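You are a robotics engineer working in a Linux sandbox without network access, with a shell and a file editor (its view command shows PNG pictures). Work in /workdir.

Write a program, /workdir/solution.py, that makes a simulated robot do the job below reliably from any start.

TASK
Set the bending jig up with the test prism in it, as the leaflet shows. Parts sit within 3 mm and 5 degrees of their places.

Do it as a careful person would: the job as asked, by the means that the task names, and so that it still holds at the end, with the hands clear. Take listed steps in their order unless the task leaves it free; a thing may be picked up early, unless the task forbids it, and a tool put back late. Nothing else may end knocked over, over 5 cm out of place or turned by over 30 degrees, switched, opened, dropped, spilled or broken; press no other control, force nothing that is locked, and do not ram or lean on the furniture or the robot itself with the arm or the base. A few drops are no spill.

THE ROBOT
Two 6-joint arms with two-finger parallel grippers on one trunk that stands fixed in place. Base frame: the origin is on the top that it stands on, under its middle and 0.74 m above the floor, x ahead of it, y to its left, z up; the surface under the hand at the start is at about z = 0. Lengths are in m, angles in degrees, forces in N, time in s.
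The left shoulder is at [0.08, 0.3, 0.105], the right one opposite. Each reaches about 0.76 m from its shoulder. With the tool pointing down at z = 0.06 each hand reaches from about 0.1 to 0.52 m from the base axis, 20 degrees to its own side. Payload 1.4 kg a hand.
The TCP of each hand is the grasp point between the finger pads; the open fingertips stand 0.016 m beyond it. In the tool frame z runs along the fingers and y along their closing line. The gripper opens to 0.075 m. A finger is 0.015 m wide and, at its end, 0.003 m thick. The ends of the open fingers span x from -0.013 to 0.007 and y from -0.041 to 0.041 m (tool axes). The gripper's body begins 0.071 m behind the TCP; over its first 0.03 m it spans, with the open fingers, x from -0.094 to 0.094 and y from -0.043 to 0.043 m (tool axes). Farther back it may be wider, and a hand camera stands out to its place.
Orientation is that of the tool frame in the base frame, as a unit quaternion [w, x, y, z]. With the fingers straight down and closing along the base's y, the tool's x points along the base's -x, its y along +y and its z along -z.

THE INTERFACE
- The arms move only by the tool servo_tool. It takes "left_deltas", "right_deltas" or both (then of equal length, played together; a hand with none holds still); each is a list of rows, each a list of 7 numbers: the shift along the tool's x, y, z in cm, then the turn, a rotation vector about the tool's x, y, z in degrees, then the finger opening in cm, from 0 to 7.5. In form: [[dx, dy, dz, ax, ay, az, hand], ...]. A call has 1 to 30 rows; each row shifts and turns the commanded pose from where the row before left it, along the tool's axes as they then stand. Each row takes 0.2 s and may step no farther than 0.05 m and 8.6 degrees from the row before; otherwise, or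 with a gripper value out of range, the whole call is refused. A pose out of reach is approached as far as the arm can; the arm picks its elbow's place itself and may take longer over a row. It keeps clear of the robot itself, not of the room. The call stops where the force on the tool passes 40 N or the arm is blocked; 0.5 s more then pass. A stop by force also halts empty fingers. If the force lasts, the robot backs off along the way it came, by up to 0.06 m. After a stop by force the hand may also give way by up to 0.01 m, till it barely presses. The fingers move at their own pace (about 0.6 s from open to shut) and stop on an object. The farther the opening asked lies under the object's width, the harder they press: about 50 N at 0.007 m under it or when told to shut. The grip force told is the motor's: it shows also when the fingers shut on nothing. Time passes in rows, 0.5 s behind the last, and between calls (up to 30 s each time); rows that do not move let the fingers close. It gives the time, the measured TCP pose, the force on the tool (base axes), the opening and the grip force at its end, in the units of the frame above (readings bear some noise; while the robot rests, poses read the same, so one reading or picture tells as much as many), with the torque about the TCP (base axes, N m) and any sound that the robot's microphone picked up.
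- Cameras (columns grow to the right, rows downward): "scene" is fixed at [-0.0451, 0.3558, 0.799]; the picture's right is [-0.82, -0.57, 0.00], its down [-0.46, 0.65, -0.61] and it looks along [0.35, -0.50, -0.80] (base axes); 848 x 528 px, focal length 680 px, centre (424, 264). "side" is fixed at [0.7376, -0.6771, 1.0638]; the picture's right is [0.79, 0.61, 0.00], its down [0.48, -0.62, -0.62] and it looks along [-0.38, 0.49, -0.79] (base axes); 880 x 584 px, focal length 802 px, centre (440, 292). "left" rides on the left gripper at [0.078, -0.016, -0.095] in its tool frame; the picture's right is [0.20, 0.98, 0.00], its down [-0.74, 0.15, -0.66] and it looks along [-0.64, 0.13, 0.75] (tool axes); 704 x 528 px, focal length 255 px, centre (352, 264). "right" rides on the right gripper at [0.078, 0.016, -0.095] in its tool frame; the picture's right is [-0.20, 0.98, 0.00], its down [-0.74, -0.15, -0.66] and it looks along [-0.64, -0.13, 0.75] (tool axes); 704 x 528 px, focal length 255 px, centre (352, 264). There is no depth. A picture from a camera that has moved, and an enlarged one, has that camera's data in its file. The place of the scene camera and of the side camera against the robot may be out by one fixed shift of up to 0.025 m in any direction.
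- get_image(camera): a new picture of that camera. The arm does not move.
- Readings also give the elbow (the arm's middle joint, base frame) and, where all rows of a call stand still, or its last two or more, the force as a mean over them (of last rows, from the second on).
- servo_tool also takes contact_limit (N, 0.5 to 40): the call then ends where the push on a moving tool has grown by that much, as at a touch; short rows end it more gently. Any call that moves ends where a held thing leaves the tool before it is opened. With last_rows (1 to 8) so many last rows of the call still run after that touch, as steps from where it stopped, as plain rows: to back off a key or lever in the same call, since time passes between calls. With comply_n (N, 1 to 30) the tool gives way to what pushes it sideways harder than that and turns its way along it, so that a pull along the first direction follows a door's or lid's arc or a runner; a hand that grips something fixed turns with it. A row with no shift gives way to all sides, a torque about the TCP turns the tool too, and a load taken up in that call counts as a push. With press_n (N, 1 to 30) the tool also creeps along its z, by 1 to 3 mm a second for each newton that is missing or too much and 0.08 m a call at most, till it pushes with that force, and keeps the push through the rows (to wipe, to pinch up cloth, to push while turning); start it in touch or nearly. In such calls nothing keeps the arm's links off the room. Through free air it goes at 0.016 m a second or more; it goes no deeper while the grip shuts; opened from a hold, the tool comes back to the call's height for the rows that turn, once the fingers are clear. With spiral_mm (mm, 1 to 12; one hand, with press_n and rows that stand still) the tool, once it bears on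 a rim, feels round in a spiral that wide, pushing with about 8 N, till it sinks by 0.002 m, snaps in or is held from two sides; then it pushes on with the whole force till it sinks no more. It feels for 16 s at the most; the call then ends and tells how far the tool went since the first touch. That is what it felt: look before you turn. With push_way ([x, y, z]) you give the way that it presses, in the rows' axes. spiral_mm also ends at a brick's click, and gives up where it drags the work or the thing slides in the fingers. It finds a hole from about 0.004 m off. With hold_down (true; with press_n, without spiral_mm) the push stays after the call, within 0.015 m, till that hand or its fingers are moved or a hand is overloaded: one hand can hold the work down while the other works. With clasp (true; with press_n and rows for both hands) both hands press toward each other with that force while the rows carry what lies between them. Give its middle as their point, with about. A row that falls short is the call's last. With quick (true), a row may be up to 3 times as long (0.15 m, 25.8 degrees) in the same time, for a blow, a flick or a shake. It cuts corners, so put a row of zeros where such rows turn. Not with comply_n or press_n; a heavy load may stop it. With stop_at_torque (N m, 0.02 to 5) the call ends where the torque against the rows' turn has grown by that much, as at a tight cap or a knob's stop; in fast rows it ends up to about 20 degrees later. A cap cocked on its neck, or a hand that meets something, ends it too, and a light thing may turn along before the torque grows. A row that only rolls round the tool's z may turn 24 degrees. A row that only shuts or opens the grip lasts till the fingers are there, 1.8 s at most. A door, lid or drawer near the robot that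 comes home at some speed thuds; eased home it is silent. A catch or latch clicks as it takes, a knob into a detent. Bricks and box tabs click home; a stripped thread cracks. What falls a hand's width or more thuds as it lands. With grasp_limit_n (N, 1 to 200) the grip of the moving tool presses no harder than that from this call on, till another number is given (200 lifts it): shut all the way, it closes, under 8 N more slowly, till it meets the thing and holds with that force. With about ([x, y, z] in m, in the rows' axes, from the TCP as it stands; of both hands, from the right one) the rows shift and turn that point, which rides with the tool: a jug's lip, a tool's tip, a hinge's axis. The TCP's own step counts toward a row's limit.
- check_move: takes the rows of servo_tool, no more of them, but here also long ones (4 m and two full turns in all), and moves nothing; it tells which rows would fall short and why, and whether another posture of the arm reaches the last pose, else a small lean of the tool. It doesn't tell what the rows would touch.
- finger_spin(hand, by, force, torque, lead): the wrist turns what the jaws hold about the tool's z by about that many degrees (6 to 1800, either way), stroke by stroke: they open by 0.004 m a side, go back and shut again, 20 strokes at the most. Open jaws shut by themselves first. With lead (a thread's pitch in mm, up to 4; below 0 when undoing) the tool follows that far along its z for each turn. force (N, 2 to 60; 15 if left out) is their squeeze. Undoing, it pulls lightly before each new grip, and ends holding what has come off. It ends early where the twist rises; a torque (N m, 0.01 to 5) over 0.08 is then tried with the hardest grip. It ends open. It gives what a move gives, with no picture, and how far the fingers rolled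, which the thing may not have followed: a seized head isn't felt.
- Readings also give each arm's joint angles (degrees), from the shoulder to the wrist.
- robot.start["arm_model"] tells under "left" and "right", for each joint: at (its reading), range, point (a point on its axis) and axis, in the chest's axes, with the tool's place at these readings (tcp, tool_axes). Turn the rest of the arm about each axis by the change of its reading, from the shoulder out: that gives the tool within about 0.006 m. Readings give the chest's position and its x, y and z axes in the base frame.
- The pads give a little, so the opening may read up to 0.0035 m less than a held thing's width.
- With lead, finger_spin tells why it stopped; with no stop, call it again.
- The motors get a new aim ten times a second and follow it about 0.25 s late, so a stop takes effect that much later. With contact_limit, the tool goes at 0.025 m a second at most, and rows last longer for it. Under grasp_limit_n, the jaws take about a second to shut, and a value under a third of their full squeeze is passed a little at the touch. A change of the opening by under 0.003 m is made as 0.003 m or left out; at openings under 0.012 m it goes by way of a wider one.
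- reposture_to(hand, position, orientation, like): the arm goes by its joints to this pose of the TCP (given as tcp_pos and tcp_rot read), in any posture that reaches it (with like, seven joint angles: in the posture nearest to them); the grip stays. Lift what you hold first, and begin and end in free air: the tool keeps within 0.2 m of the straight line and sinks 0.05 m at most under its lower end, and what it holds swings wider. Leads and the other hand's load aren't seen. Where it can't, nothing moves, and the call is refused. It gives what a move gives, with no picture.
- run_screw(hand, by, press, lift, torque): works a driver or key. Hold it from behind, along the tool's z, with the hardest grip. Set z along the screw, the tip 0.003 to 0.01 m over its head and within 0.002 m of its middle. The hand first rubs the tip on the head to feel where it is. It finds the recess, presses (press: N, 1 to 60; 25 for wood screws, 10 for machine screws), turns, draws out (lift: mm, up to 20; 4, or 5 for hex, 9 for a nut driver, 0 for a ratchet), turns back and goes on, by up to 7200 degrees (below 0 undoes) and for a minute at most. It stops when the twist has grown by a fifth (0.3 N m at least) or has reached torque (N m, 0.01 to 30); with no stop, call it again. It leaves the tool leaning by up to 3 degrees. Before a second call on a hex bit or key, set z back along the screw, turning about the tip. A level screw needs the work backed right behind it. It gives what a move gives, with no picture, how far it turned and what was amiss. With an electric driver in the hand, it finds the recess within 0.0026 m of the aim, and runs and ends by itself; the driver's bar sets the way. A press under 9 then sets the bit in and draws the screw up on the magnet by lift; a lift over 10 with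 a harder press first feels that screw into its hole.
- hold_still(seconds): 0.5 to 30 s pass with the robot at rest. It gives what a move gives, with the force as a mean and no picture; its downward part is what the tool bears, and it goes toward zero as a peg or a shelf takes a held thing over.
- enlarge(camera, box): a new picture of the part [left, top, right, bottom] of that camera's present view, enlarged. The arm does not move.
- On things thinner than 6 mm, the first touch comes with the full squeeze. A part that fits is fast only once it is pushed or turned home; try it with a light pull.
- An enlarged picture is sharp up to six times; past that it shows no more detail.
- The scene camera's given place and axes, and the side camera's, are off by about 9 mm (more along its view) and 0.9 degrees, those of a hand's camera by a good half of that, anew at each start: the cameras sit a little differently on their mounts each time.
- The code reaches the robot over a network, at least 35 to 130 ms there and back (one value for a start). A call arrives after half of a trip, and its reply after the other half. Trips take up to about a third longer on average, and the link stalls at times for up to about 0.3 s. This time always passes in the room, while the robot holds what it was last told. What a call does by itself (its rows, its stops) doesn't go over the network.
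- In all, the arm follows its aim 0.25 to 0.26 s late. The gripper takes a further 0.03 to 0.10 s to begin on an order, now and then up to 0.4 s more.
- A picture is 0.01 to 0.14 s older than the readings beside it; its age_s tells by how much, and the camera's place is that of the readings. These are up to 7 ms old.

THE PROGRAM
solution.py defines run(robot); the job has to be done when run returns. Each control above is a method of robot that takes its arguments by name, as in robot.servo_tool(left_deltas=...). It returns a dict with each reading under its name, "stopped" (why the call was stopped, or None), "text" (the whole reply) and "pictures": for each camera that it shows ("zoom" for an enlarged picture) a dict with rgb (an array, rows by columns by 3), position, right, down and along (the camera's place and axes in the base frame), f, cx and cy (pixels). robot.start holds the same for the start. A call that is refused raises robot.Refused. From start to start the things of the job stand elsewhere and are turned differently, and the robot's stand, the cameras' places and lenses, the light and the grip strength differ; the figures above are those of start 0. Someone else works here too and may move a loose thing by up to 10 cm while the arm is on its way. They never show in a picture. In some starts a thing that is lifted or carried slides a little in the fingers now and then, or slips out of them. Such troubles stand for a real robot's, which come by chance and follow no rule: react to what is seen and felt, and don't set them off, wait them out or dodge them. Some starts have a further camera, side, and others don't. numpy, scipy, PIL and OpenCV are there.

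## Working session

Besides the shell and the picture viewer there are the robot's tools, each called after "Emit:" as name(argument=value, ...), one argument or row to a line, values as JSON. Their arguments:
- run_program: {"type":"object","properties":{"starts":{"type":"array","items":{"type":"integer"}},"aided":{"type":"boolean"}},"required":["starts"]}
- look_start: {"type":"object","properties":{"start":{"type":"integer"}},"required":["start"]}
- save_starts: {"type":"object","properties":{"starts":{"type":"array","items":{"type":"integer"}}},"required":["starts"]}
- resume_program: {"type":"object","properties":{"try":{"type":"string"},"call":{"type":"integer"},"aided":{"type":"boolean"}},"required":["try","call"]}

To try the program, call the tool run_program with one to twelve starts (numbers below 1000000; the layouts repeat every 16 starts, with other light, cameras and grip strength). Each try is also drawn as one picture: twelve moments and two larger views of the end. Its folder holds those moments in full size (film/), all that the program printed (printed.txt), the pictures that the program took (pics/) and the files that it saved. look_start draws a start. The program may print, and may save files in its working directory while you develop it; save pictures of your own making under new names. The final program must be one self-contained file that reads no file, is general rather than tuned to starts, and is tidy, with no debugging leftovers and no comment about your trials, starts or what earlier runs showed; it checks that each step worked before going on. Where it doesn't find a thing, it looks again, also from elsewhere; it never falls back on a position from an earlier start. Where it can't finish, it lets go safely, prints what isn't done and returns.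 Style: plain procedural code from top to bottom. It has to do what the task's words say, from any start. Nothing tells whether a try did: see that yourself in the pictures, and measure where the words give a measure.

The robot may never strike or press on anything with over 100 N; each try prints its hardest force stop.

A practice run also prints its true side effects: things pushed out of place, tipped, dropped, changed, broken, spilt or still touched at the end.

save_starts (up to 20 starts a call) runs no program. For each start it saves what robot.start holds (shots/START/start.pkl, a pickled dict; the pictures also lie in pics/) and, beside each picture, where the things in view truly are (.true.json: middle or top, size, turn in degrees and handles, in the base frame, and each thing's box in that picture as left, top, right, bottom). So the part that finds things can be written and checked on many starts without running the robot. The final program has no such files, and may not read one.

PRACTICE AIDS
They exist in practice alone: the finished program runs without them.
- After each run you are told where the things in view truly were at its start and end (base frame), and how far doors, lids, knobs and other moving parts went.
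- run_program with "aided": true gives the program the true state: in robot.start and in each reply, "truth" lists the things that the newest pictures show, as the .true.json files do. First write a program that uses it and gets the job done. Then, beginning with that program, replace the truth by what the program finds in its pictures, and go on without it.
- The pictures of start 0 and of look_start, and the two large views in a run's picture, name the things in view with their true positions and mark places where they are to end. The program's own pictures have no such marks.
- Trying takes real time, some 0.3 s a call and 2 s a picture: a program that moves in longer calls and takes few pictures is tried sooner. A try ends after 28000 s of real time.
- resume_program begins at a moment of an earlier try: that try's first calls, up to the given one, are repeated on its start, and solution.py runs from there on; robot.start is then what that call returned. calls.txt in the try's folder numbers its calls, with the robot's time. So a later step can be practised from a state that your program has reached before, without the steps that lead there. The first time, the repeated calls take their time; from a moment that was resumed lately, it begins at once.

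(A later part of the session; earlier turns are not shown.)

```bash
cd /workdir; wc -l src/*; cat build.sh; cat src/1_geometry.py src/2_models.py
```

```text
  133 src/1_geometry.py
  231 src/2_models.py
  238 src/3_fit.py
  119 src/4_belief.py
  113 src/5_arm.py
  230 src/6_look.py
  231 src/7_plan.py
  392 src/8_job.py
 1687 total
#!/bin/sh
cd /workdir; cat src/*.py > solution.py; [ "$1" = final ] || cat dev/hooks.py >> solution.py; python3 -c "exec(open('solution.py').read())"; wc -l solution.py
"""Sets the bending jig up as its leaflet shows: rollers, prism, columns, crosshead, pressure pad.

Every part is found by fitting a model of its edges to the pictures. The hand cameras measure the
held part and its seat in the same picture, so the errors of the soft arms drop out.
"""
from functools import lru_cache
from itertools import product

import cv2
import numpy as np
from scipy.spatial import ConvexHull
from scipy.spatial.transform import Rotation

MM = 0.001
DEG = np.pi / 180
HANDS = ("left", "right")
UP = np.array([0.0, 0.0, 1.0])


# ---------------------------------------------------------------- frames

def turn(vector):
    return cv2.Rodrigues(np.array(vector, float))[0]


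def turn_vector(R):
    return Rotation.from_matrix(R).as_rotvec()


def about(axis, angle):
    """Rotation about the x, y or z axis (0, 1, 2), in radians."""
    i, j = (axis + 1) % 3, (axis + 2) % 3
    R = np.eye(3)
    R[i, i] = R[j, j] = np.cos(angle)
    R[j, i] = np.sin(angle)
    R[i, j] = -R[j, i]
    return R


def frame(position=(0, 0, 0), R=None):
    T = np.eye(4)
    T[:3, 3] = position
    if R is not None:
        T[:3, :3] = R
    return T


def shifted(x, y, z):
    """A shift given in mm."""
    return frame((x * MM, y * MM, z * MM))


def spun(axis, degrees):
    return frame(R=about(axis, degrees * DEG))


def inverse(T):
    return frame(-T[:3, :3].T @ T[:3, 3], T[:3, :3].T)


def moved(T, points):
    return np.asarray(points) @ T[:3, :3].T + T[:3, 3]


def raised(T, height):
    return frame((0, 0, height)) @ T


def blend(A, B, share):
    R = A[:3, :3] @ turn(share * turn_vector(A[:3, :3].T @ B[:3, :3]))
    return frame(A[:3, 3] + share * (B[:3, 3] - A[:3, 3]), R)


def gap(A, B):
    """Distance and angle between two poses."""
    return np.linalg.norm(A[:3, 3] - B[:3, 3]), np.arccos(np.clip(((A[:3, :3] * B[:3, :3]).sum() - 1) / 2, -1, 1))


def twist(A, B, pivot):
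    """The shift of a pivot and the turn that lead from pose A to pose B, along A's axes."""
    step = inverse(A) @ B
    return np.concatenate([moved(step, pivot) - pivot, turn_vector(step[:3, :3])])


def twisted(A, change, pivot):
    return A @ frame(pivot + change[:3], turn(change[3:])) @ frame(-pivot)


def unit(v):
    return v / max(np.linalg.norm(v), 1e-12)


# ---------------------------------------------------------------- arm kinematics
# Joints, alike for both arms: pan, shoulder, elbow, wrist pitch, wrist yaw, roll.

UPPER_ARM, FOREARM, WRIST_LINK, ELBOW_BEND = 0.264, 0.2522, 0.074, 13.76 * DEG
WRIST_TO_TCP = np.array([0.044, 0.0, 0.1663])
ROOT = {"left": np.array([0.06, 0.3, 0.105]), "right": np.array([0.06, -0.3, 0.105])}
LOWEST = np.array([-140, -80, 20, -86, -85, -116]) * DEG
HIGHEST = np.array([140, 112, 168, 86.5, 85, 116]) * DEG
DOWN = np.diag([-1.0, 1.0, -1.0])


def tool_pose(hand, q):
    pan = about(2, q[0])
    slope = q[1] + q[2] - ELBOW_BEND
    out = 0.02 + UPPER_ARM * np.sin(q[1]) + FOREARM * np.sin(slope)
    up = UPPER_ARM * np.cos(q[1]) + FOREARM * np.cos(slope)
    link = pan @ about(1, q[1] + q[2] + q[3])
    R = link @ about(0, q[4]) @ about(2, q[5])
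    return frame(ROOT[hand] + pan @ [out, 0, up] + link[:, 2] * WRIST_LINK + R @ WRIST_TO_TCP, R)


def joints_for(hand, T):
    """Joint angles for a tool pose; out of reach, the elbow's angle falls below its range."""
    w = T[:3, 3] - T[:3, :3] @ WRIST_TO_TCP - ROOT[hand]
    pan = np.arctan2(w[1], w[0])
    M = about(2, -pan) @ T[:3, :3]
    pitch = np.arctan2(M[0, 2], M[2, 2]) % (2 * np.pi)
    out = np.hypot(w[0], w[1]) - 0.02 - WRIST_LINK * np.sin(pitch)
    up = w[2] - WRIST_LINK * np.cos(pitch)
    cosine = (out ** 2 + up ** 2 - UPPER_ARM ** 2 - FOREARM ** 2) / (2 * UPPER_ARM * FOREARM)
    bend = np.arccos(min(max(cosine, -1), 1))
    shoulder = np.arctan2(out, up) - np.arctan2(FOREARM * np.sin(bend), UPPER_ARM + FOREARM * np.cos(bend))
    elbow = bend + ELBOW_BEND
    return np.array([pan, shoulder, elbow, pitch - shoulder - elbow,
                     -np.arctan2(M[1, 2], np.hypot(M[0, 2], M[2, 2])), np.arctan2(M[1, 0], M[1, 1])])


def joint_room(q):
    return min((q - LOWEST).min(), (HIGHEST - q).min())


# ---------------------------------------------------------------- models (measures in mm)
# A model has edges and coloured spots to be matched with pictures, and convex solids that hide
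# things and are in the way. Its riders are (model, pose) pairs that move with it.

# Lightness and blueness against the table's, each with its tolerance.
COLOURS = {"table": (-0.05, 0.2, 0.0, 0.07), "slate": (-0.45, 0.22, 0.22, 0.09), "grey": (-0.45, 0.22, 0.11, 0.08),
           "stone": (0.12, 0.16, -0.03, 0.06), "blue": (-0.35, 0.35, 0.85, 0.3), "brass": (-0.35, 0.4, -0.45, 0.22),
           "print": (-0.65, 0.3, 0.25, 0.2), "steel": (-0.25, 0.45, 0.06, 0.1)}


def convex(points):
    points = np.asarray(points, float)
    middle = (points.min(0) + points.max(0)) / 2
    return {"planes": np.unique(ConvexHull(points).equations.round(6), axis=0), "middle": middle,
            "radius": np.linalg.norm(points - middle, axis=1).max(), "corners": points}


def empty_model():
    return {"lines": [], "rings": [], "flanks": [], "solids": [], "spots": [], "colours": [], "riders": []}


def rectangle(x0, x1, y0, y1, z):
    return [(x0, y0, z), (x1, y0, z), (x1, y1, z), (x0, y1, z)]


def circle(count):
    angles = np.arange(count) * 2 * np.pi / count
    return np.stack([np.cos(angles), np.sin(angles), 0 * angles], 1)


def add_loft(model, loops, faint=()):
    """A solid through some loops of corners; the faint loops give no edges."""
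    loops = [np.array(loop, float) * MM for loop in loops]
    for k, loop in enumerate(loops):
        if k not in faint:
            model["lines"] += zip(loop, np.roll(loop, 1, axis=0))
    for lower, upper in zip(loops, loops[1:]):
        model["lines"] += zip(lower, upper)
    model["solids"].append(convex(np.vstack(loops)))


def add_box(model, x0, x1, y0, y1, z0, z1, faint=()):
    add_loft(model, [rectangle(x0, x1, y0, y1, z0), rectangle(x0, x1, y0, y1, z1)], faint)


def add_turned(model, x, y, profile, bore=None, faint=()):
    """A round solid from (radius, height) pairs, with the mouth of a bore in its top."""
    profile = np.array(profile, float) * MM
    foot = np.array([x, y, 0]) * MM
    model["rings"] += [(foot + z * UP, r) for k, (r, z) in enumerate(profile) if k not in faint]
    if bore:
        model["rings"].append((foot + profile[-1, 1] * UP, bore * MM))
    model["flanks"] += [(foot, lower, upper) for lower, upper in zip(profile, profile[1:])]
    model["solids"].append(convex(np.vstack([foot + z * UP + r * circle(16) for r, z in profile])))


def add_hull(model, points):
    """A solid that gives no edges."""
    model["solids"].append(convex(np.array(points, float) * MM))


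def add_spots(model, colour, points):
    for point in points:
        model["spots"].append(np.array(point, float) * MM)
        model["colours"].append(list(COLOURS).index(colour))


def along(a, b, step):
    """Points along a line, and its direction at each."""
    count = int(np.linalg.norm(b - a) / step + 0.45)
    return a + np.outer((np.arange(count) + 0.5) / max(count, 1), b - a), np.tile(unit(b - a), (count, 1))


def probes(solid, step):
    """A solid's corners, and points along its edges."""
    hull = ConvexHull(solid["corners"])
    points = [hull.points[hull.vertices]]
    for face, (corners, neighbours) in enumerate(zip(hull.simplices, hull.neighbors)):
        for k, other in enumerate(neighbours):
            if other > face and hull.equations[face, :3] @ hull.equations[other, :3] < 0.999:
                points.append(along(*hull.points[np.delete(corners, k)], step)[0])
    return np.vstack(points)


def finished(model, step, probe_step=8):
    pieces = [(np.zeros((0, 3)),) * 2] + [along(a, b, step * MM) for a, b in model["lines"]]
    for centre, radius in model["rings"]:
        spokes = circle(int(9 * radius / (step * MM)))
        pieces.append((centre + radius * spokes, np.cross(UP, spokes)))
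    solids = model["solids"]
    corners = np.vstack([solid["corners"] for solid in solids])
    model.update(points=np.vstack([p for p, _ in pieces]), tangents=np.vstack([t for _, t in pieces]),
                 spots=np.array(model["spots"]), colours=np.array(model["colours"]), step=step * MM,
                 corners=corners[ConvexHull(corners).vertices], low=corners.min(0), high=corners.max(0),
                 middle=(corners.min(0) + corners.max(0)) / 2, radius=np.linalg.norm(np.ptp(corners, axis=0)) / 2,
                 probes=np.vstack([probes(solid, probe_step * MM) for solid in solids]),
                 planes=np.vstack([solid["planes"] for solid in solids]),
                 first_planes=np.cumsum([0] + [len(solid["planes"]) for solid in solids[:-1]]))
    return model


def base_model():
    model = empty_model()
    add_box(model, -99.5, 99.5, -79.5, 79.5, 2.5, 17.5)
    for s in (1, -1):
        add_turned(model, 0, 58 * s, [(13.95, 18), (13.95, 40)], bore=8.7)
        add_spots(model, "brass", 11.5 * circle(6) + (0, 58 * s, 40))
        add_turned(model, 86.5 * s, 0, [(5, 18), (5, 48.5), (1.5, 52)], faint=[0])
        x = 50 * s
        add_box(model, x - 3.9, x + 3.9, -33, 33, 18, 29.8, faint=[0])
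        for t in (1, -1):
            add_loft(model, [rectangle(x - 14, x + 14, t * inner, t * 39, z)
                             for inner, z in ((33, 18), (33, 44.5), (35.5, 48))], faint=[1])
            for k in (1, -1):
                add_loft(model, [rectangle(x + k * side, x + k * 14, t * inner, t * 33, z)
                                 for side, inner, z in ((5.5, 21.5, 18), (5.5, 21.5, 44.5), (8, 24.5, 48))], faint=[1])
    add_spots(model, "slate", product((-88, -55, 55, 88), (-68, 68), [18]))
    add_spots(model, "slate", product((-88, 88), (-35, 35), [18]))
    return finished(model, 2)


def board_model():
    model = empty_model()
    add_box(model, -104.6, 104.6, -59.7, 59.7, 0.3, 7.6)
    for s in (1, -1):
        add_turned(model, -60, 35 * s, [(12.95, 8), (12.95, 32)], bore=8.5)
        for x in (20, 75):
            for k in (1, -1):
                add_box(model, x + 6 * k, x + 8.9 * k, 23.1 * s, 28.9 * s, 8, 21.8)
    for x in (20, 75):
        add_hull(model, rectangle(x - 4, x + 4, -30, 30, 8) + rectangle(x - 4, x + 4, -30, 30, 16))
    add_spots(model, "grey", product((-95, -20, 47, 95), (-50, 0, 50), [8]))
    add_spots(model, "table", [*product((-70, 0, 70), (-78, 78), [0]), (-123, 0, 0), (123, 0, 0)])
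    return finished(model, 2)


def rod_model(radius, length, chamfer):
    model = empty_model()
    half = length / 2
    add_turned(model, 0, 0, [(radius - chamfer, -half), (radius, chamfer - half),
                             (radius, half - chamfer), (radius - chamfer, half)])
    add_spots(model, "steel", [(0, 0, k * half / 4) for k in range(-3, 4)])
    return finished(model, 1.2, 15)


def prism_model():
    model = empty_model()
    add_box(model, -80, 80, -19.8, 19.8, -19.8, 19.8)
    add_spots(model, "stone", product((-70, -35, 0, 35, 70), (-10, 10), [20]))
    return finished(model, 2)


def crosshead_model():
    model = empty_model()
    add_box(model, -45.7, 45.7, -15.5, 15.5, 16, 31.8)
    add_turned(model, 0, 0, [(14.5, 32), (14.5, 39)], bore=11.1)
    for s in (1, -1):
        add_turned(model, 58 * s, 0, [(15.45, 0.1), (15.45, 32)], bore=7.25)
        add_box(model, 34.2 * s, 41.9 * s, -15.6, 15.6, 0, 16, faint=[1])
    add_spots(model, "blue", [*product((-42, -28, 28, 42), (-9, 9), [30]), (-69, 0, 30), (69, 0, 30)])
    return finished(model, 1.5)


def pad_model():
    model = empty_model()
    add_turned(model, 0, 0, [(17, 8.5), (17, 19.5), (14.5, 22)])
    add_turned(model, 0, 0, [(8, 0), (9.2, 1.5), (9.2, 8.5)], faint=[1, 2])
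    add_spots(model, "grey", 9 * circle(8) + (0, 0, 20))
    add_spots(model, "table", 36 * circle(8) + (0, 0, 12))
    return finished(model, 1)


def leaflet_model():
    model = empty_model()
    face = frame((0, -96.5, 4), about(0, 60 * DEG))
    add_loft(model, [moved(face, rectangle(-210, 210, 0, 300, z)) for z in (-4, 0)], faint=[0])
    add_loft(model, [moved(face, rectangle(107, 198, 27, 100, z)) for z in (-1, 0.1)], faint=[0])
    add_hull(model, rectangle(-210, 210, -90, 96, 0) + rectangle(-150, 150, 0, 40, 150))
    dark = [(118, 38), (185, 38), (118, 88), (185, 88), (-170, 183), (-130, 180), (25, 55), (75, 50)]
    blank = [(20, 282), (90, 282), (170, 282), (-150, 148), (-50, 146), (50, 120), (-130, 225), (50, 18)]
    add_spots(model, "print", moved(face, [(u, v, 0.2) for u, v in dark]))
    add_spots(model, "stone", moved(face, [(u, v, 0.2) for u, v in blank]))
    return finished(model, 4, 20)


def stand_model():
    """The mast and the arms' feet."""
    model = empty_model()
    for x, y, radius, height in ((0, 0, 60, 110), (0, 0, 35, 500), (60, 300, 55, 170), (60, -300, 55, 170)):
        add_hull(model, np.vstack([radius * circle(10) + (x, y, z) for z in (0, height)]))
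    return finished(model, 4, 25)


def add_fingers(model, opening):
    for s in (1, -1):
        front, back, outer, heel, knee = [(np.array(line) + [0, opening / 2, 0]) * [1, s, 1] for line in (
            [(7.1, 0.05, 15.5), (7.25, 0.05, 1.7), (7.2, 3.35, -52)],
            [(-3.8, 0.05, 15.5), (-16.3, 0.05, 1.7), (-31.5, 1.1, -15), (-46.7, 2.1, -32), (-55, 2.7, -41.5)],
            [(6.9, 2.8, 15.9), (7.1, 7.65, -11.7), (7, 23.7, -50)],
            [(7, 29, -62), (7, 4, -62), (7, 29, -72), (7, 4, -72), (-80, 4, -70), (-80, 25, -70)],
            [(7.2, 0.9, -11.7), (-28.5, 0.9, -11.7), (-28.5, 6, -11.7)])]
        for line in (front, back, outer, np.array([front[0], back[0]]), np.array([front[0], outer[0]])):
            model["lines"] += zip(line * MM, line[1:] * MM)
        add_hull(model, np.vstack([front[:2], back[:2], outer[:2], knee, back[0] + [0, 2.7 * s, 0]]))
        add_hull(model, np.vstack([knee, outer[1:], front[2], back[2:], heel]))


@lru_cache(64)
def finger_model(opening):
    """What a hand's camera sees of that hand, in the tool frame."""
    model = empty_model()
    add_fingers(model, opening)
    add_hull(model, rectangle(-90, -2, -50, 50, -68) + rectangle(-90, -2, -50, 50, -150))
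    return finished(model, 1, 50)


@lru_cache(64)
def hand_model(opening):
    """The room that fingers, body, camera and wrist take up, in the tool frame."""
    model = empty_model()
    add_fingers(model, opening)
    add_hull(model, rectangle(-94, 94, -45, 45, -71) + rectangle(-94, 98, -50, 50, -125))
    add_hull(model, np.vstack([95 * circle(8) + (-44, 0, z) for z in (-125, -215)]))
    return finished(model, 20, 10)


MODELS = {"base": base_model(), "board": board_model(), "roller": rod_model(5, 64, 0.8),
          "column": rod_model(7, 110, 2.1), "prism": prism_model(), "crosshead": crosshead_model(),
          "pad": pad_model(), "leaflet": leaflet_model(), "stand": stand_model()}
```

```bash
cd /workdir; cat src/3_fit.py src/4_belief.py
```

```text
# ---------------------------------------------------------------- fitting models to pictures
# Poses in this section are in the camera's frame; screens are (model, pose) pairs that may hide things.

HUE_GAIN = 2.5
table_tones = {}


def pixels(picture, points):
    depth = np.maximum(points[..., 2], 1e-4)
    return np.stack([picture["cx"] + picture["f"] * points[..., 0] / depth,
                     picture["cy"] + picture["f"] * points[..., 1] / depth], -1)


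def tones(picture, blur):
    """The blurred picture on a log scale, with its hues stressed against its lightness."""
    if blur not in picture:
        image = cv2.GaussianBlur(np.log(picture["rgb"].astype(np.float32) + 25), (0, 0), blur)
        picture[blur] = HUE_GAIN * image - (HUE_GAIN - 1) * image.mean(2, keepdims=True)
    return picture[blur]


def outline(model, eye):
    """Points and tangents of the fixed edges, and of the round parts' contours as seen from the eye."""
    pieces = [(model["points"], model["tangents"])]
    for foot, (r0, z0), (r1, z1) in model["flanks"]:
        e = eye - foot
        cosine = (r0 + (r1 - r0) / (z1 - z0) * (e[2] - z0)) / max(np.hypot(e[0], e[1]), 1e-9)
        if abs(cosine) < 1:
            for s in (1, -1):
                spoke = about(2, np.arctan2(e[1], e[0]) + s * np.arccos(cosine))[:, 0]
                pieces.append(along(foot + r0 * spoke + z0 * UP, foot + r1 * spoke + z1 * UP, model["step"]))
    return np.vstack([p for p, _ in pieces]), np.vstack([t for _, t in pieces])


def hidden(model, eye, points, grow):
    """Which points lie behind or inside the model's solids, grown by so much."""
    covered = np.zeros(len(points), bool)
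    rays = points - eye
    lengths = (rays * rays).sum(1)
    for solid in model["solids"]:
        towards = solid["middle"] - eye
        reach = rays @ towards
        share = np.clip(reach / lengths, 0, 1)
        near = ~covered & (towards @ towards - share * (2 * reach - share * lengths) < (solid["radius"] + abs(grow)) ** 2)
        if near.any():
            normals, offsets = solid["planes"][:, :3], solid["planes"][:, 3] - grow
            a, b = normals @ eye + offsets, points[near] @ normals.T + offsets
            cut = a / np.where(np.abs(a - b) < 1e-12, 1e-12, a - b)
            enter = np.where(a > 0, np.where(b > 0, 2, cut), 0).max(1)
            covered[near] = enter < np.where((a <= 0) & (b > 0), cut, 1).min(1)
    return covered


def in_view(picture, points, screens):
    """Which points the picture shows."""
    spots = pixels(picture, points)
    rows, columns = picture["rgb"].shape[:2]
    shown = (points[:, 2] > 0.03) & (spots > 3).all(1) & (spots < [columns - 3, rows - 3]).all(1)
    for model, pose in screens:
        back = inverse(pose)
        shown[shown] = ~hidden(model, back[:3, 3], moved(back, points[shown]), 0.4 * MM)
    return shown


def own_edges(picture, model, pose, most=None):
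    """The edge points that the model doesn't hide itself, and the edge's normal in the picture at each."""
    eye = inverse(pose)[:3, 3]
    points, tangents = outline(model, eye)
    if most and len(points) > most:
        some = np.linspace(0, len(points) - 1, most).astype(int)
        points, tangents = points[some], tangents[some]
    shown = ~hidden(model, eye, points, -0.2 * MM)
    points, tangents = points[shown], tangents[shown]
    seen = moved(pose, points)
    runs = (pixels(picture, moved(pose, points + 1e-4 * tangents)) - pixels(picture, seen)) / 1e-4
    lengths = np.linalg.norm(runs, axis=1)
    keep = (seen[:, 2] > 0.01) & (lengths * seen[:, 2] > 0.2 * picture["f"])
    return points[keep], runs[keep, ::-1] * [-1, 1] / lengths[keep, None]


def visible_edges(picture, model, pose, screens):
    """The edges of a model and of its riders that the picture shows, and their share of all."""
    bodies = [(body, pose @ local) for body, local in [(model, np.eye(4)), *model["riders"]]]
    pieces = []
    for k, (body, place) in enumerate(bodies):
        points, normals = own_edges(picture, body, place)
        seen = moved(place, points)
        pieces.append((seen, normals, in_view(picture, seen, screens + bodies[:k] + bodies[k + 1:])))
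    seen, normals, shown = map(np.concatenate, zip(*pieces))
    return moved(inverse(pose), seen[shown]), normals[shown], shown.sum() / max(len(shown), 1)


def edges_across(picture, spots, normals, reach):
    """Offsets and strengths (0 to 1) of the strongest steps in colour along each normal."""
    blur = 0.8 if reach <= 8 else 1.3 if reach <= 20 else 2.2
    step = 0.7 * blur
    offsets = np.arange(-int(reach / step) - 3, int(reach / step) + 4) * step
    profile = 0
    for side in (-2 * blur, 0, 2 * blur):
        at = (spots + side * normals[:, ::-1] * [1, -1])[:, None] + normals[:, None] * offsets[None, :, None]
        at = (at - 0.5).astype(np.float32)
        profile = profile + cv2.remap(tones(picture, blur), at[..., 0], at[..., 1], cv2.INTER_LINEAR,
                                      borderMode=cv2.BORDER_REPLICATE) / 3
    slope = np.linalg.norm(profile[:, 2:] - profile[:, :-2], axis=2)
    a, b, c = slope[:, :-2], slope[:, 1:-1], slope[:, 2:]
    peaks = np.where((b > a) & (b >= c), b, 0)
    places = offsets[2:-2] + 0.5 * step * (a - c) / np.minimum(a - 2 * b + c, -1e-6)
    best = np.argsort(-peaks, axis=1)[:, :4]
    peaks = np.take_along_axis(peaks, best, 1)
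    return np.where(peaks > 0, np.take_along_axis(places, best, 1), 0), peaks ** 2 / (peaks ** 2 + 0.06 ** 2)


def fit(picture, model, expected, doubt, screens, start, spreads):
    """Moves the model from a start pose till its edges lie on those of the picture.

    `doubt` is the covariance of the expected pose, as a twist about the model's middle; `spreads` are
    the search widths in mm. Gives the pose and its covariance, the count and the share of the edge
    points that are in view, and as a score the share of these that was found.
    """
    pivot, pose, stiffness = model["middle"], start, np.linalg.inv(doubt)
    for spread in spreads:
        points, normals, share = visible_edges(picture, model, pose, screens)
        if len(points) < 12:
            return {"pose": start, "doubt": doubt, "count": 0, "share": 0.0, "score": 0.0}
        spots = pixels(picture, moved(pose, points))
        scale = MM * picture["f"] / np.median(moved(pose, points)[:, 2])
        width = max(spread * scale, 0.7)
        offsets, strengths = edges_across(picture, spots, normals, 2.5 * width + 1)
        for narrowing in (1, 1, 1, 0.7, 0.7):
            seen = moved(pose, points)
            misses = offsets - ((pixels(picture, seen) - spots) * normals).sum(1)[:, None]
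            likely = strengths * np.exp(-0.5 * (misses / (narrowing * width)) ** 2)
            weights = likely.sum(1) / (likely.sum(1) + 0.25) * np.sqrt(likely.max(1)) / (8 * width ** 2)
            across = np.column_stack([normals, -(normals * seen[:, :2]).sum(1) / seen[:, 2]])
            across = across * picture["f"] / seen[:, 2:] @ pose[:3, :3]
            rows = np.hstack([across, np.cross(points - pivot, across)])
            firmness = stiffness + (rows.T * weights) @ rows
            pull = (rows.T * weights) @ ((likely * misses).sum(1) / (likely.sum(1) + 1e-9))
            pose = twisted(pose, np.linalg.solve(firmness, pull - stiffness @ twist(expected, pose, pivot)), pivot)
    found = (strengths * np.exp(-0.5 * (misses / max(0.5 * scale, 1.0)) ** 2)).max(1)
    return {"pose": pose, "doubt": np.linalg.inv(firmness), "count": len(points), "share": share, "score": found.mean()}


# ---------------------------------------------------------------- searching pictures

EDGE_WAYS = 8


def table_grid(picture, camera, screens, step):
    """For a grid of pixels: where their rays meet the table, and whether a screen is in between."""
    rows, columns = picture["rgb"].shape[:2]
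    u, v = np.meshgrid(np.arange(step / 2, columns, step), np.arange(step / 2, rows, step))
    rays = np.stack([(u - picture["cx"]) / picture["f"], (v - picture["cy"]) / picture["f"], 1 + 0 * u], -1)
    ends = (rays * (camera[2, 3] / np.maximum(-rays @ camera[2, :3], 0.05))[..., None]).reshape(-1, 3)
    return moved(camera, ends).reshape(rays.shape), in_view(picture, ends, screens).reshape(u.shape)


def colour_maps(picture, camera, screens):
    """How well each pixel matches each of COLOURS."""
    if "colours" not in picture:
        places, shown = table_grid(picture, camera, screens, 8)
        shown &= (np.abs(places[..., 0] - 0.35) < 0.35) & (np.abs(places[..., 1]) < 0.55)
        samples = tones(picture, 0.8)[4::8, 4::8][:shown.shape[0], :shown.shape[1]]
        if shown.mean() > 0.15 or picture["camera"] not in table_tones:
            samples = samples[shown] if shown.any() else samples.reshape(-1, 3)
            table_tones[picture["camera"]] = np.median(samples[samples.sum(1) >= np.percentile(samples.sum(1), 55)], 0)
        tint = tones(picture, 0.8) - table_tones[picture["camera"]]
        light, blue = tint.mean(2), (tint[..., 2] - tint[..., 0]) / HUE_GAIN
        picture["colours"] = np.array([np.exp(-0.5 * (((light - l) / dl) ** 2 + ((blue - b) / db) ** 2))
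                                       for l, dl, b, db in COLOURS.values()])
    return picture["colours"]


def colour_match(picture, model, pose, screens):
    """How well the picture's colours agree with the model's spots; colour_maps must have been made."""
    seen = moved(pose, model["spots"])
    shown = in_view(picture, seen, screens)
    columns, rows = pixels(picture, seen[shown]).astype(int).T
    return (picture["colours"][model["colours"][shown], rows, columns].sum() + 0.4) / (shown.sum() + 1)


def answer_maps(picture, camera, screens, shrink):
    """Shrunken maps, side by side, of the edges in each direction and of each colour."""
    def small(image):
        return cv2.resize(image, None, fx=1 / shrink, fy=1 / shrink, interpolation=cv2.INTER_AREA)

    image = small(tones(picture, 0.8))
    gx, gy = cv2.Sobel(image, -1, 1, 0) / 4, cv2.Sobel(image, -1, 0, 1) / 4
    power = (gx * gx + gy * gy).sum(2)
    way = np.arctan2(2 * (gx * gy).sum(2), (gx * gx - gy * gy).sum(2)) / 2
    edges = np.array([power / (power + 0.15 ** 2) * np.cos(way - k * np.pi / EDGE_WAYS) ** 6 for k in range(EDGE_WAYS)])
    edges = np.array([cv2.GaussianBlur(cv2.dilate(e, np.ones((3, 3))), (0, 0), 0.9) for e in edges.astype(np.float32)])
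    edges = 1.5 * (edges - 0.6 * edges.mean(0))
    maps = np.concatenate([edges, [small(c) for c in colour_maps(picture, camera, screens)]])
    shown = cv2.resize(table_grid(picture, camera, screens, 8)[1].astype(np.float32), image.shape[1::-1])
    return np.hstack(maps * shown + 0.2 * (1 - shown)), image.shape[1]


def search(picture, camera, screens, model, rests, centre, reach, step):
    """The most promising poses, in the world, of a model that is shifted about from any of the rests.

    The rests are poses at the origin; the model is tried every `step` within `reach` (x, y) of `centre`.
    """
    back, maps, found = inverse(camera), {}, []
    size = min(0.45 * np.linalg.norm(camera[:3, 3] - centre), 60 * step)
    counts = np.ceil(2 * np.array(reach) / size).astype(int)
    halves = np.array(reach) / counts
    shifts = np.array(list(product(*[np.linspace(-h, h, int(2 * h / step) + 2) for h in halves], [0])))
    offsets = (shifts @ back[:3, :3].T).astype(np.float32)
    for i, j in product(*map(range, counts)):
        tile = centre + np.append(halves * (2 * np.array([i, j]) + 1) - reach, 0)
        if not in_view(picture, moved(back, tile + shifts[::7]), []).any():
            continue
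        shrink = 1.4 ** max(0, round(np.log(0.45 * step * picture["f"] / max(moved(back, tile)[2], 0.08)) / np.log(1.4)))
        if shrink not in maps:
            maps[shrink] = answer_maps(picture, camera, screens, shrink)
        answers, width = maps[shrink]
        for rest in rests:
            pose = back @ frame(tile) @ rest
            points, normals = own_edges(picture, model, pose, 220)
            if len(points) < 12:
                continue
            ways = np.round(np.arctan2(normals[:, 1], normals[:, 0]) / np.pi * EDGE_WAYS) % EDGE_WAYS
            channels = np.concatenate([ways, EDGE_WAYS + model["colours"]]).astype(np.float32)
            seen = moved(pose, np.vstack([points, model["spots"]])).astype(np.float32)
            zoom = np.float32(picture["f"] / shrink) / np.maximum(seen[:, 2:] + offsets[:, 2], 0.02)
            u = np.clip((seen[:, :1] + offsets[:, 0]) * zoom + np.float32(picture["cx"] / shrink - 0.5), 0, width - 1)
            v = (seen[:, 1:2] + offsets[:, 1]) * zoom + np.float32(picture["cy"] / shrink - 0.5)
            values = cv2.remap(answers, u + channels[:, None] * width, v, cv2.INTER_NEAREST, borderMode=cv2.BORDER_REPLICATE)
            scores = values[:len(points)].mean(0) * (0.25 + values[len(points):].mean(0))
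            found.append((scores.max(), frame(tile + shifts[scores.argmax()]) @ rest))
    best = []
    for _, pose in sorted(found, key=lambda entry: -entry[0]):
        if len(best) < 4 and all(gap(pose, other)[0] > 3 * step or gap(pose, other)[1] > 20 * DEG for other in best):
            best.append(pose)
    return best


# ---------------------------------------------------------------- what is known
# One Kalman filter holds the errors of both arms and of the fixed cameras, and the places of all
# things on the table. Other things ride on the board, on the base or in a hand.

ORDER = ("roller 1", "roller 2", "prism", "column 1", "column 2", "crosshead", "pad")
FIXED_CAMERAS = ("scene", "side")
# An arm's errors: lasting and passing joint offsets, then the shift and the tilt of its foot.
ARM_DOUBT = np.array([1, 1, 1, 2.2, 1.6, 2.2, *[0.2] * 6, 0.6, 0.3, 0.2, 0.7, 1.1]) * DEG
CAMERA_DOUBT = np.array([15 * MM] * 3 + [0.7 * DEG] * 3)
PLACE_DOUBT = np.array([40 * MM, 40 * MM, 20 * DEG])
MODEL_DOUBT = np.diag(np.array([0.3 * MM] * 3 + [0.2 * DEG] * 3) ** 2)
DOUBTS = {**dict.fromkeys(HANDS, ARM_DOUBT), **dict.fromkeys(FIXED_CAMERAS, CAMERA_DOUBT),
          **dict.fromkeys(("base", "board", "leaflet") + ORDER, PLACE_DOUBT)}
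SLOTS = dict(zip(DOUBTS, np.split(np.arange(sum(map(len, DOUBTS.values()))), np.cumsum([*map(len, DOUBTS.values())]))))

rig = {}
arms = {}
belief = {}
things = {}


class Mishap(Exception):
    """A step that did not work."""


def kind(name):
    return name.split()[0]


def model_of(name):
    return MODELS[kind(name)]


def arm_errors(hand, state):
    errors = (belief["mean"] if state is None else state)[SLOTS[hand]]
    foot = frame(ROOT[hand] + errors[12:15], turn([errors[15], errors[16], 0])) @ frame(-ROOT[hand])
    return errors[:6] + errors[6:12], foot


def true_tool(hand, joints=None, state=None):
    offsets, foot = arm_errors(hand, state)
    return foot @ tool_pose(hand, (arms[hand]["joints"] if joints is None else joints) + offsets)


def joints_to(hand, pose):
    offsets, foot = arm_errors(hand, None)
    return joints_for(hand, inverse(foot) @ pose) - offsets


def camera_pose(picture, state=None):
    camera = picture["camera"]
    if camera in HANDS:
        return true_tool(camera, picture["joints"], state) @ arms[camera]["mount"]
    return twisted(picture["given"], (belief["mean"] if state is None else state)[SLOTS[camera]], np.zeros(3))


def pose_of(name, state=None):
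    on, local = things[name]["on"], things[name]["local"]
    if on == "table":
        x, y, yaw = (belief["mean"] if state is None else state)[SLOTS[name]]
        return frame((x, y, 0), about(2, yaw)) @ local
    return (true_tool(on, state=state) if on in HANDS else pose_of(on, state)) @ local


def fade(slot, spread, kept=0.0):
    """Lets the filter forget all but a share of what it knows of some of its figures."""
    belief["mean"][slot] *= kept
    belief["doubt"][slot, :] *= kept
    belief["doubt"][:, slot] *= kept
    belief["doubt"][slot, slot] += (1 - kept ** 2) * spread ** 2


def put_on_table(name, pose, doubt=PLACE_DOUBT):
    things[name] = {"on": "table", "local": frame((0, 0, pose[2, 3]), pose[:3, :3])}
    fade(SLOTS[name], doubt)
    belief["mean"][SLOTS[name][:2]] = pose[:2, 3]


def expectation(name, picture, state):
    """The pose of a thing on the table in a camera's frame, its slopes by the filter's figures, and its doubt."""
    def seen(figures):
        return inverse(camera_pose(picture, figures)) @ pose_of(name, figures)

    expected = seen(state)
    slopes = np.zeros((6, len(state)))
    for k in (*SLOTS[picture["camera"]], *SLOTS[name]):
        slopes[:, k] = twist(expected, seen(state + 1e-5 * (np.arange(len(state)) == k)), model_of(name)["middle"]) / 1e-5
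    return expected, slopes, slopes @ belief["doubt"] @ slopes.T + MODEL_DOUBT


def learn(name, picture, result):
    """Takes the fit of a thing on the table into the filter; a surprise makes the filter less sure."""
    state = belief["mean"]
    expected, _, doubt = expectation(name, picture, state)
    news = twist(expected, result["pose"], model_of(name)["middle"])
    widening = np.ones(len(state))
    widening[[*SLOTS[picture["camera"]], *SLOTS[name]]] = np.clip(news @ np.linalg.solve(doubt + result["doubt"], news) / 14, 1, 4) ** 0.5
    belief["doubt"] = belief["doubt"] * np.outer(widening, widening)
    for _ in range(3):
        expected, slopes, doubt = expectation(name, picture, state)
        gain = belief["doubt"] @ slopes.T @ np.linalg.inv(doubt)
        news = twist(expected, result["pose"], model_of(name)["middle"]) + slopes @ (state - belief["mean"])
        state = belief["mean"] + gain @ news
    left = np.eye(len(state)) - gain @ slopes
    belief.update(mean=state, doubt=left @ belief["doubt"] @ left.T + gain @ (MODEL_DOUBT + result["doubt"]) @ gain.T)


def obstacles(but=()):
    return [(MODELS["stand"], np.eye(4))] + [(model_of(name), pose_of(name)) for name in things if name not in but]


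def is_fitted(name):
    return name in things and "fitted" in things[name]


def held_by(hand):
    return [name for name in things if things[name]["on"] == hand]
```

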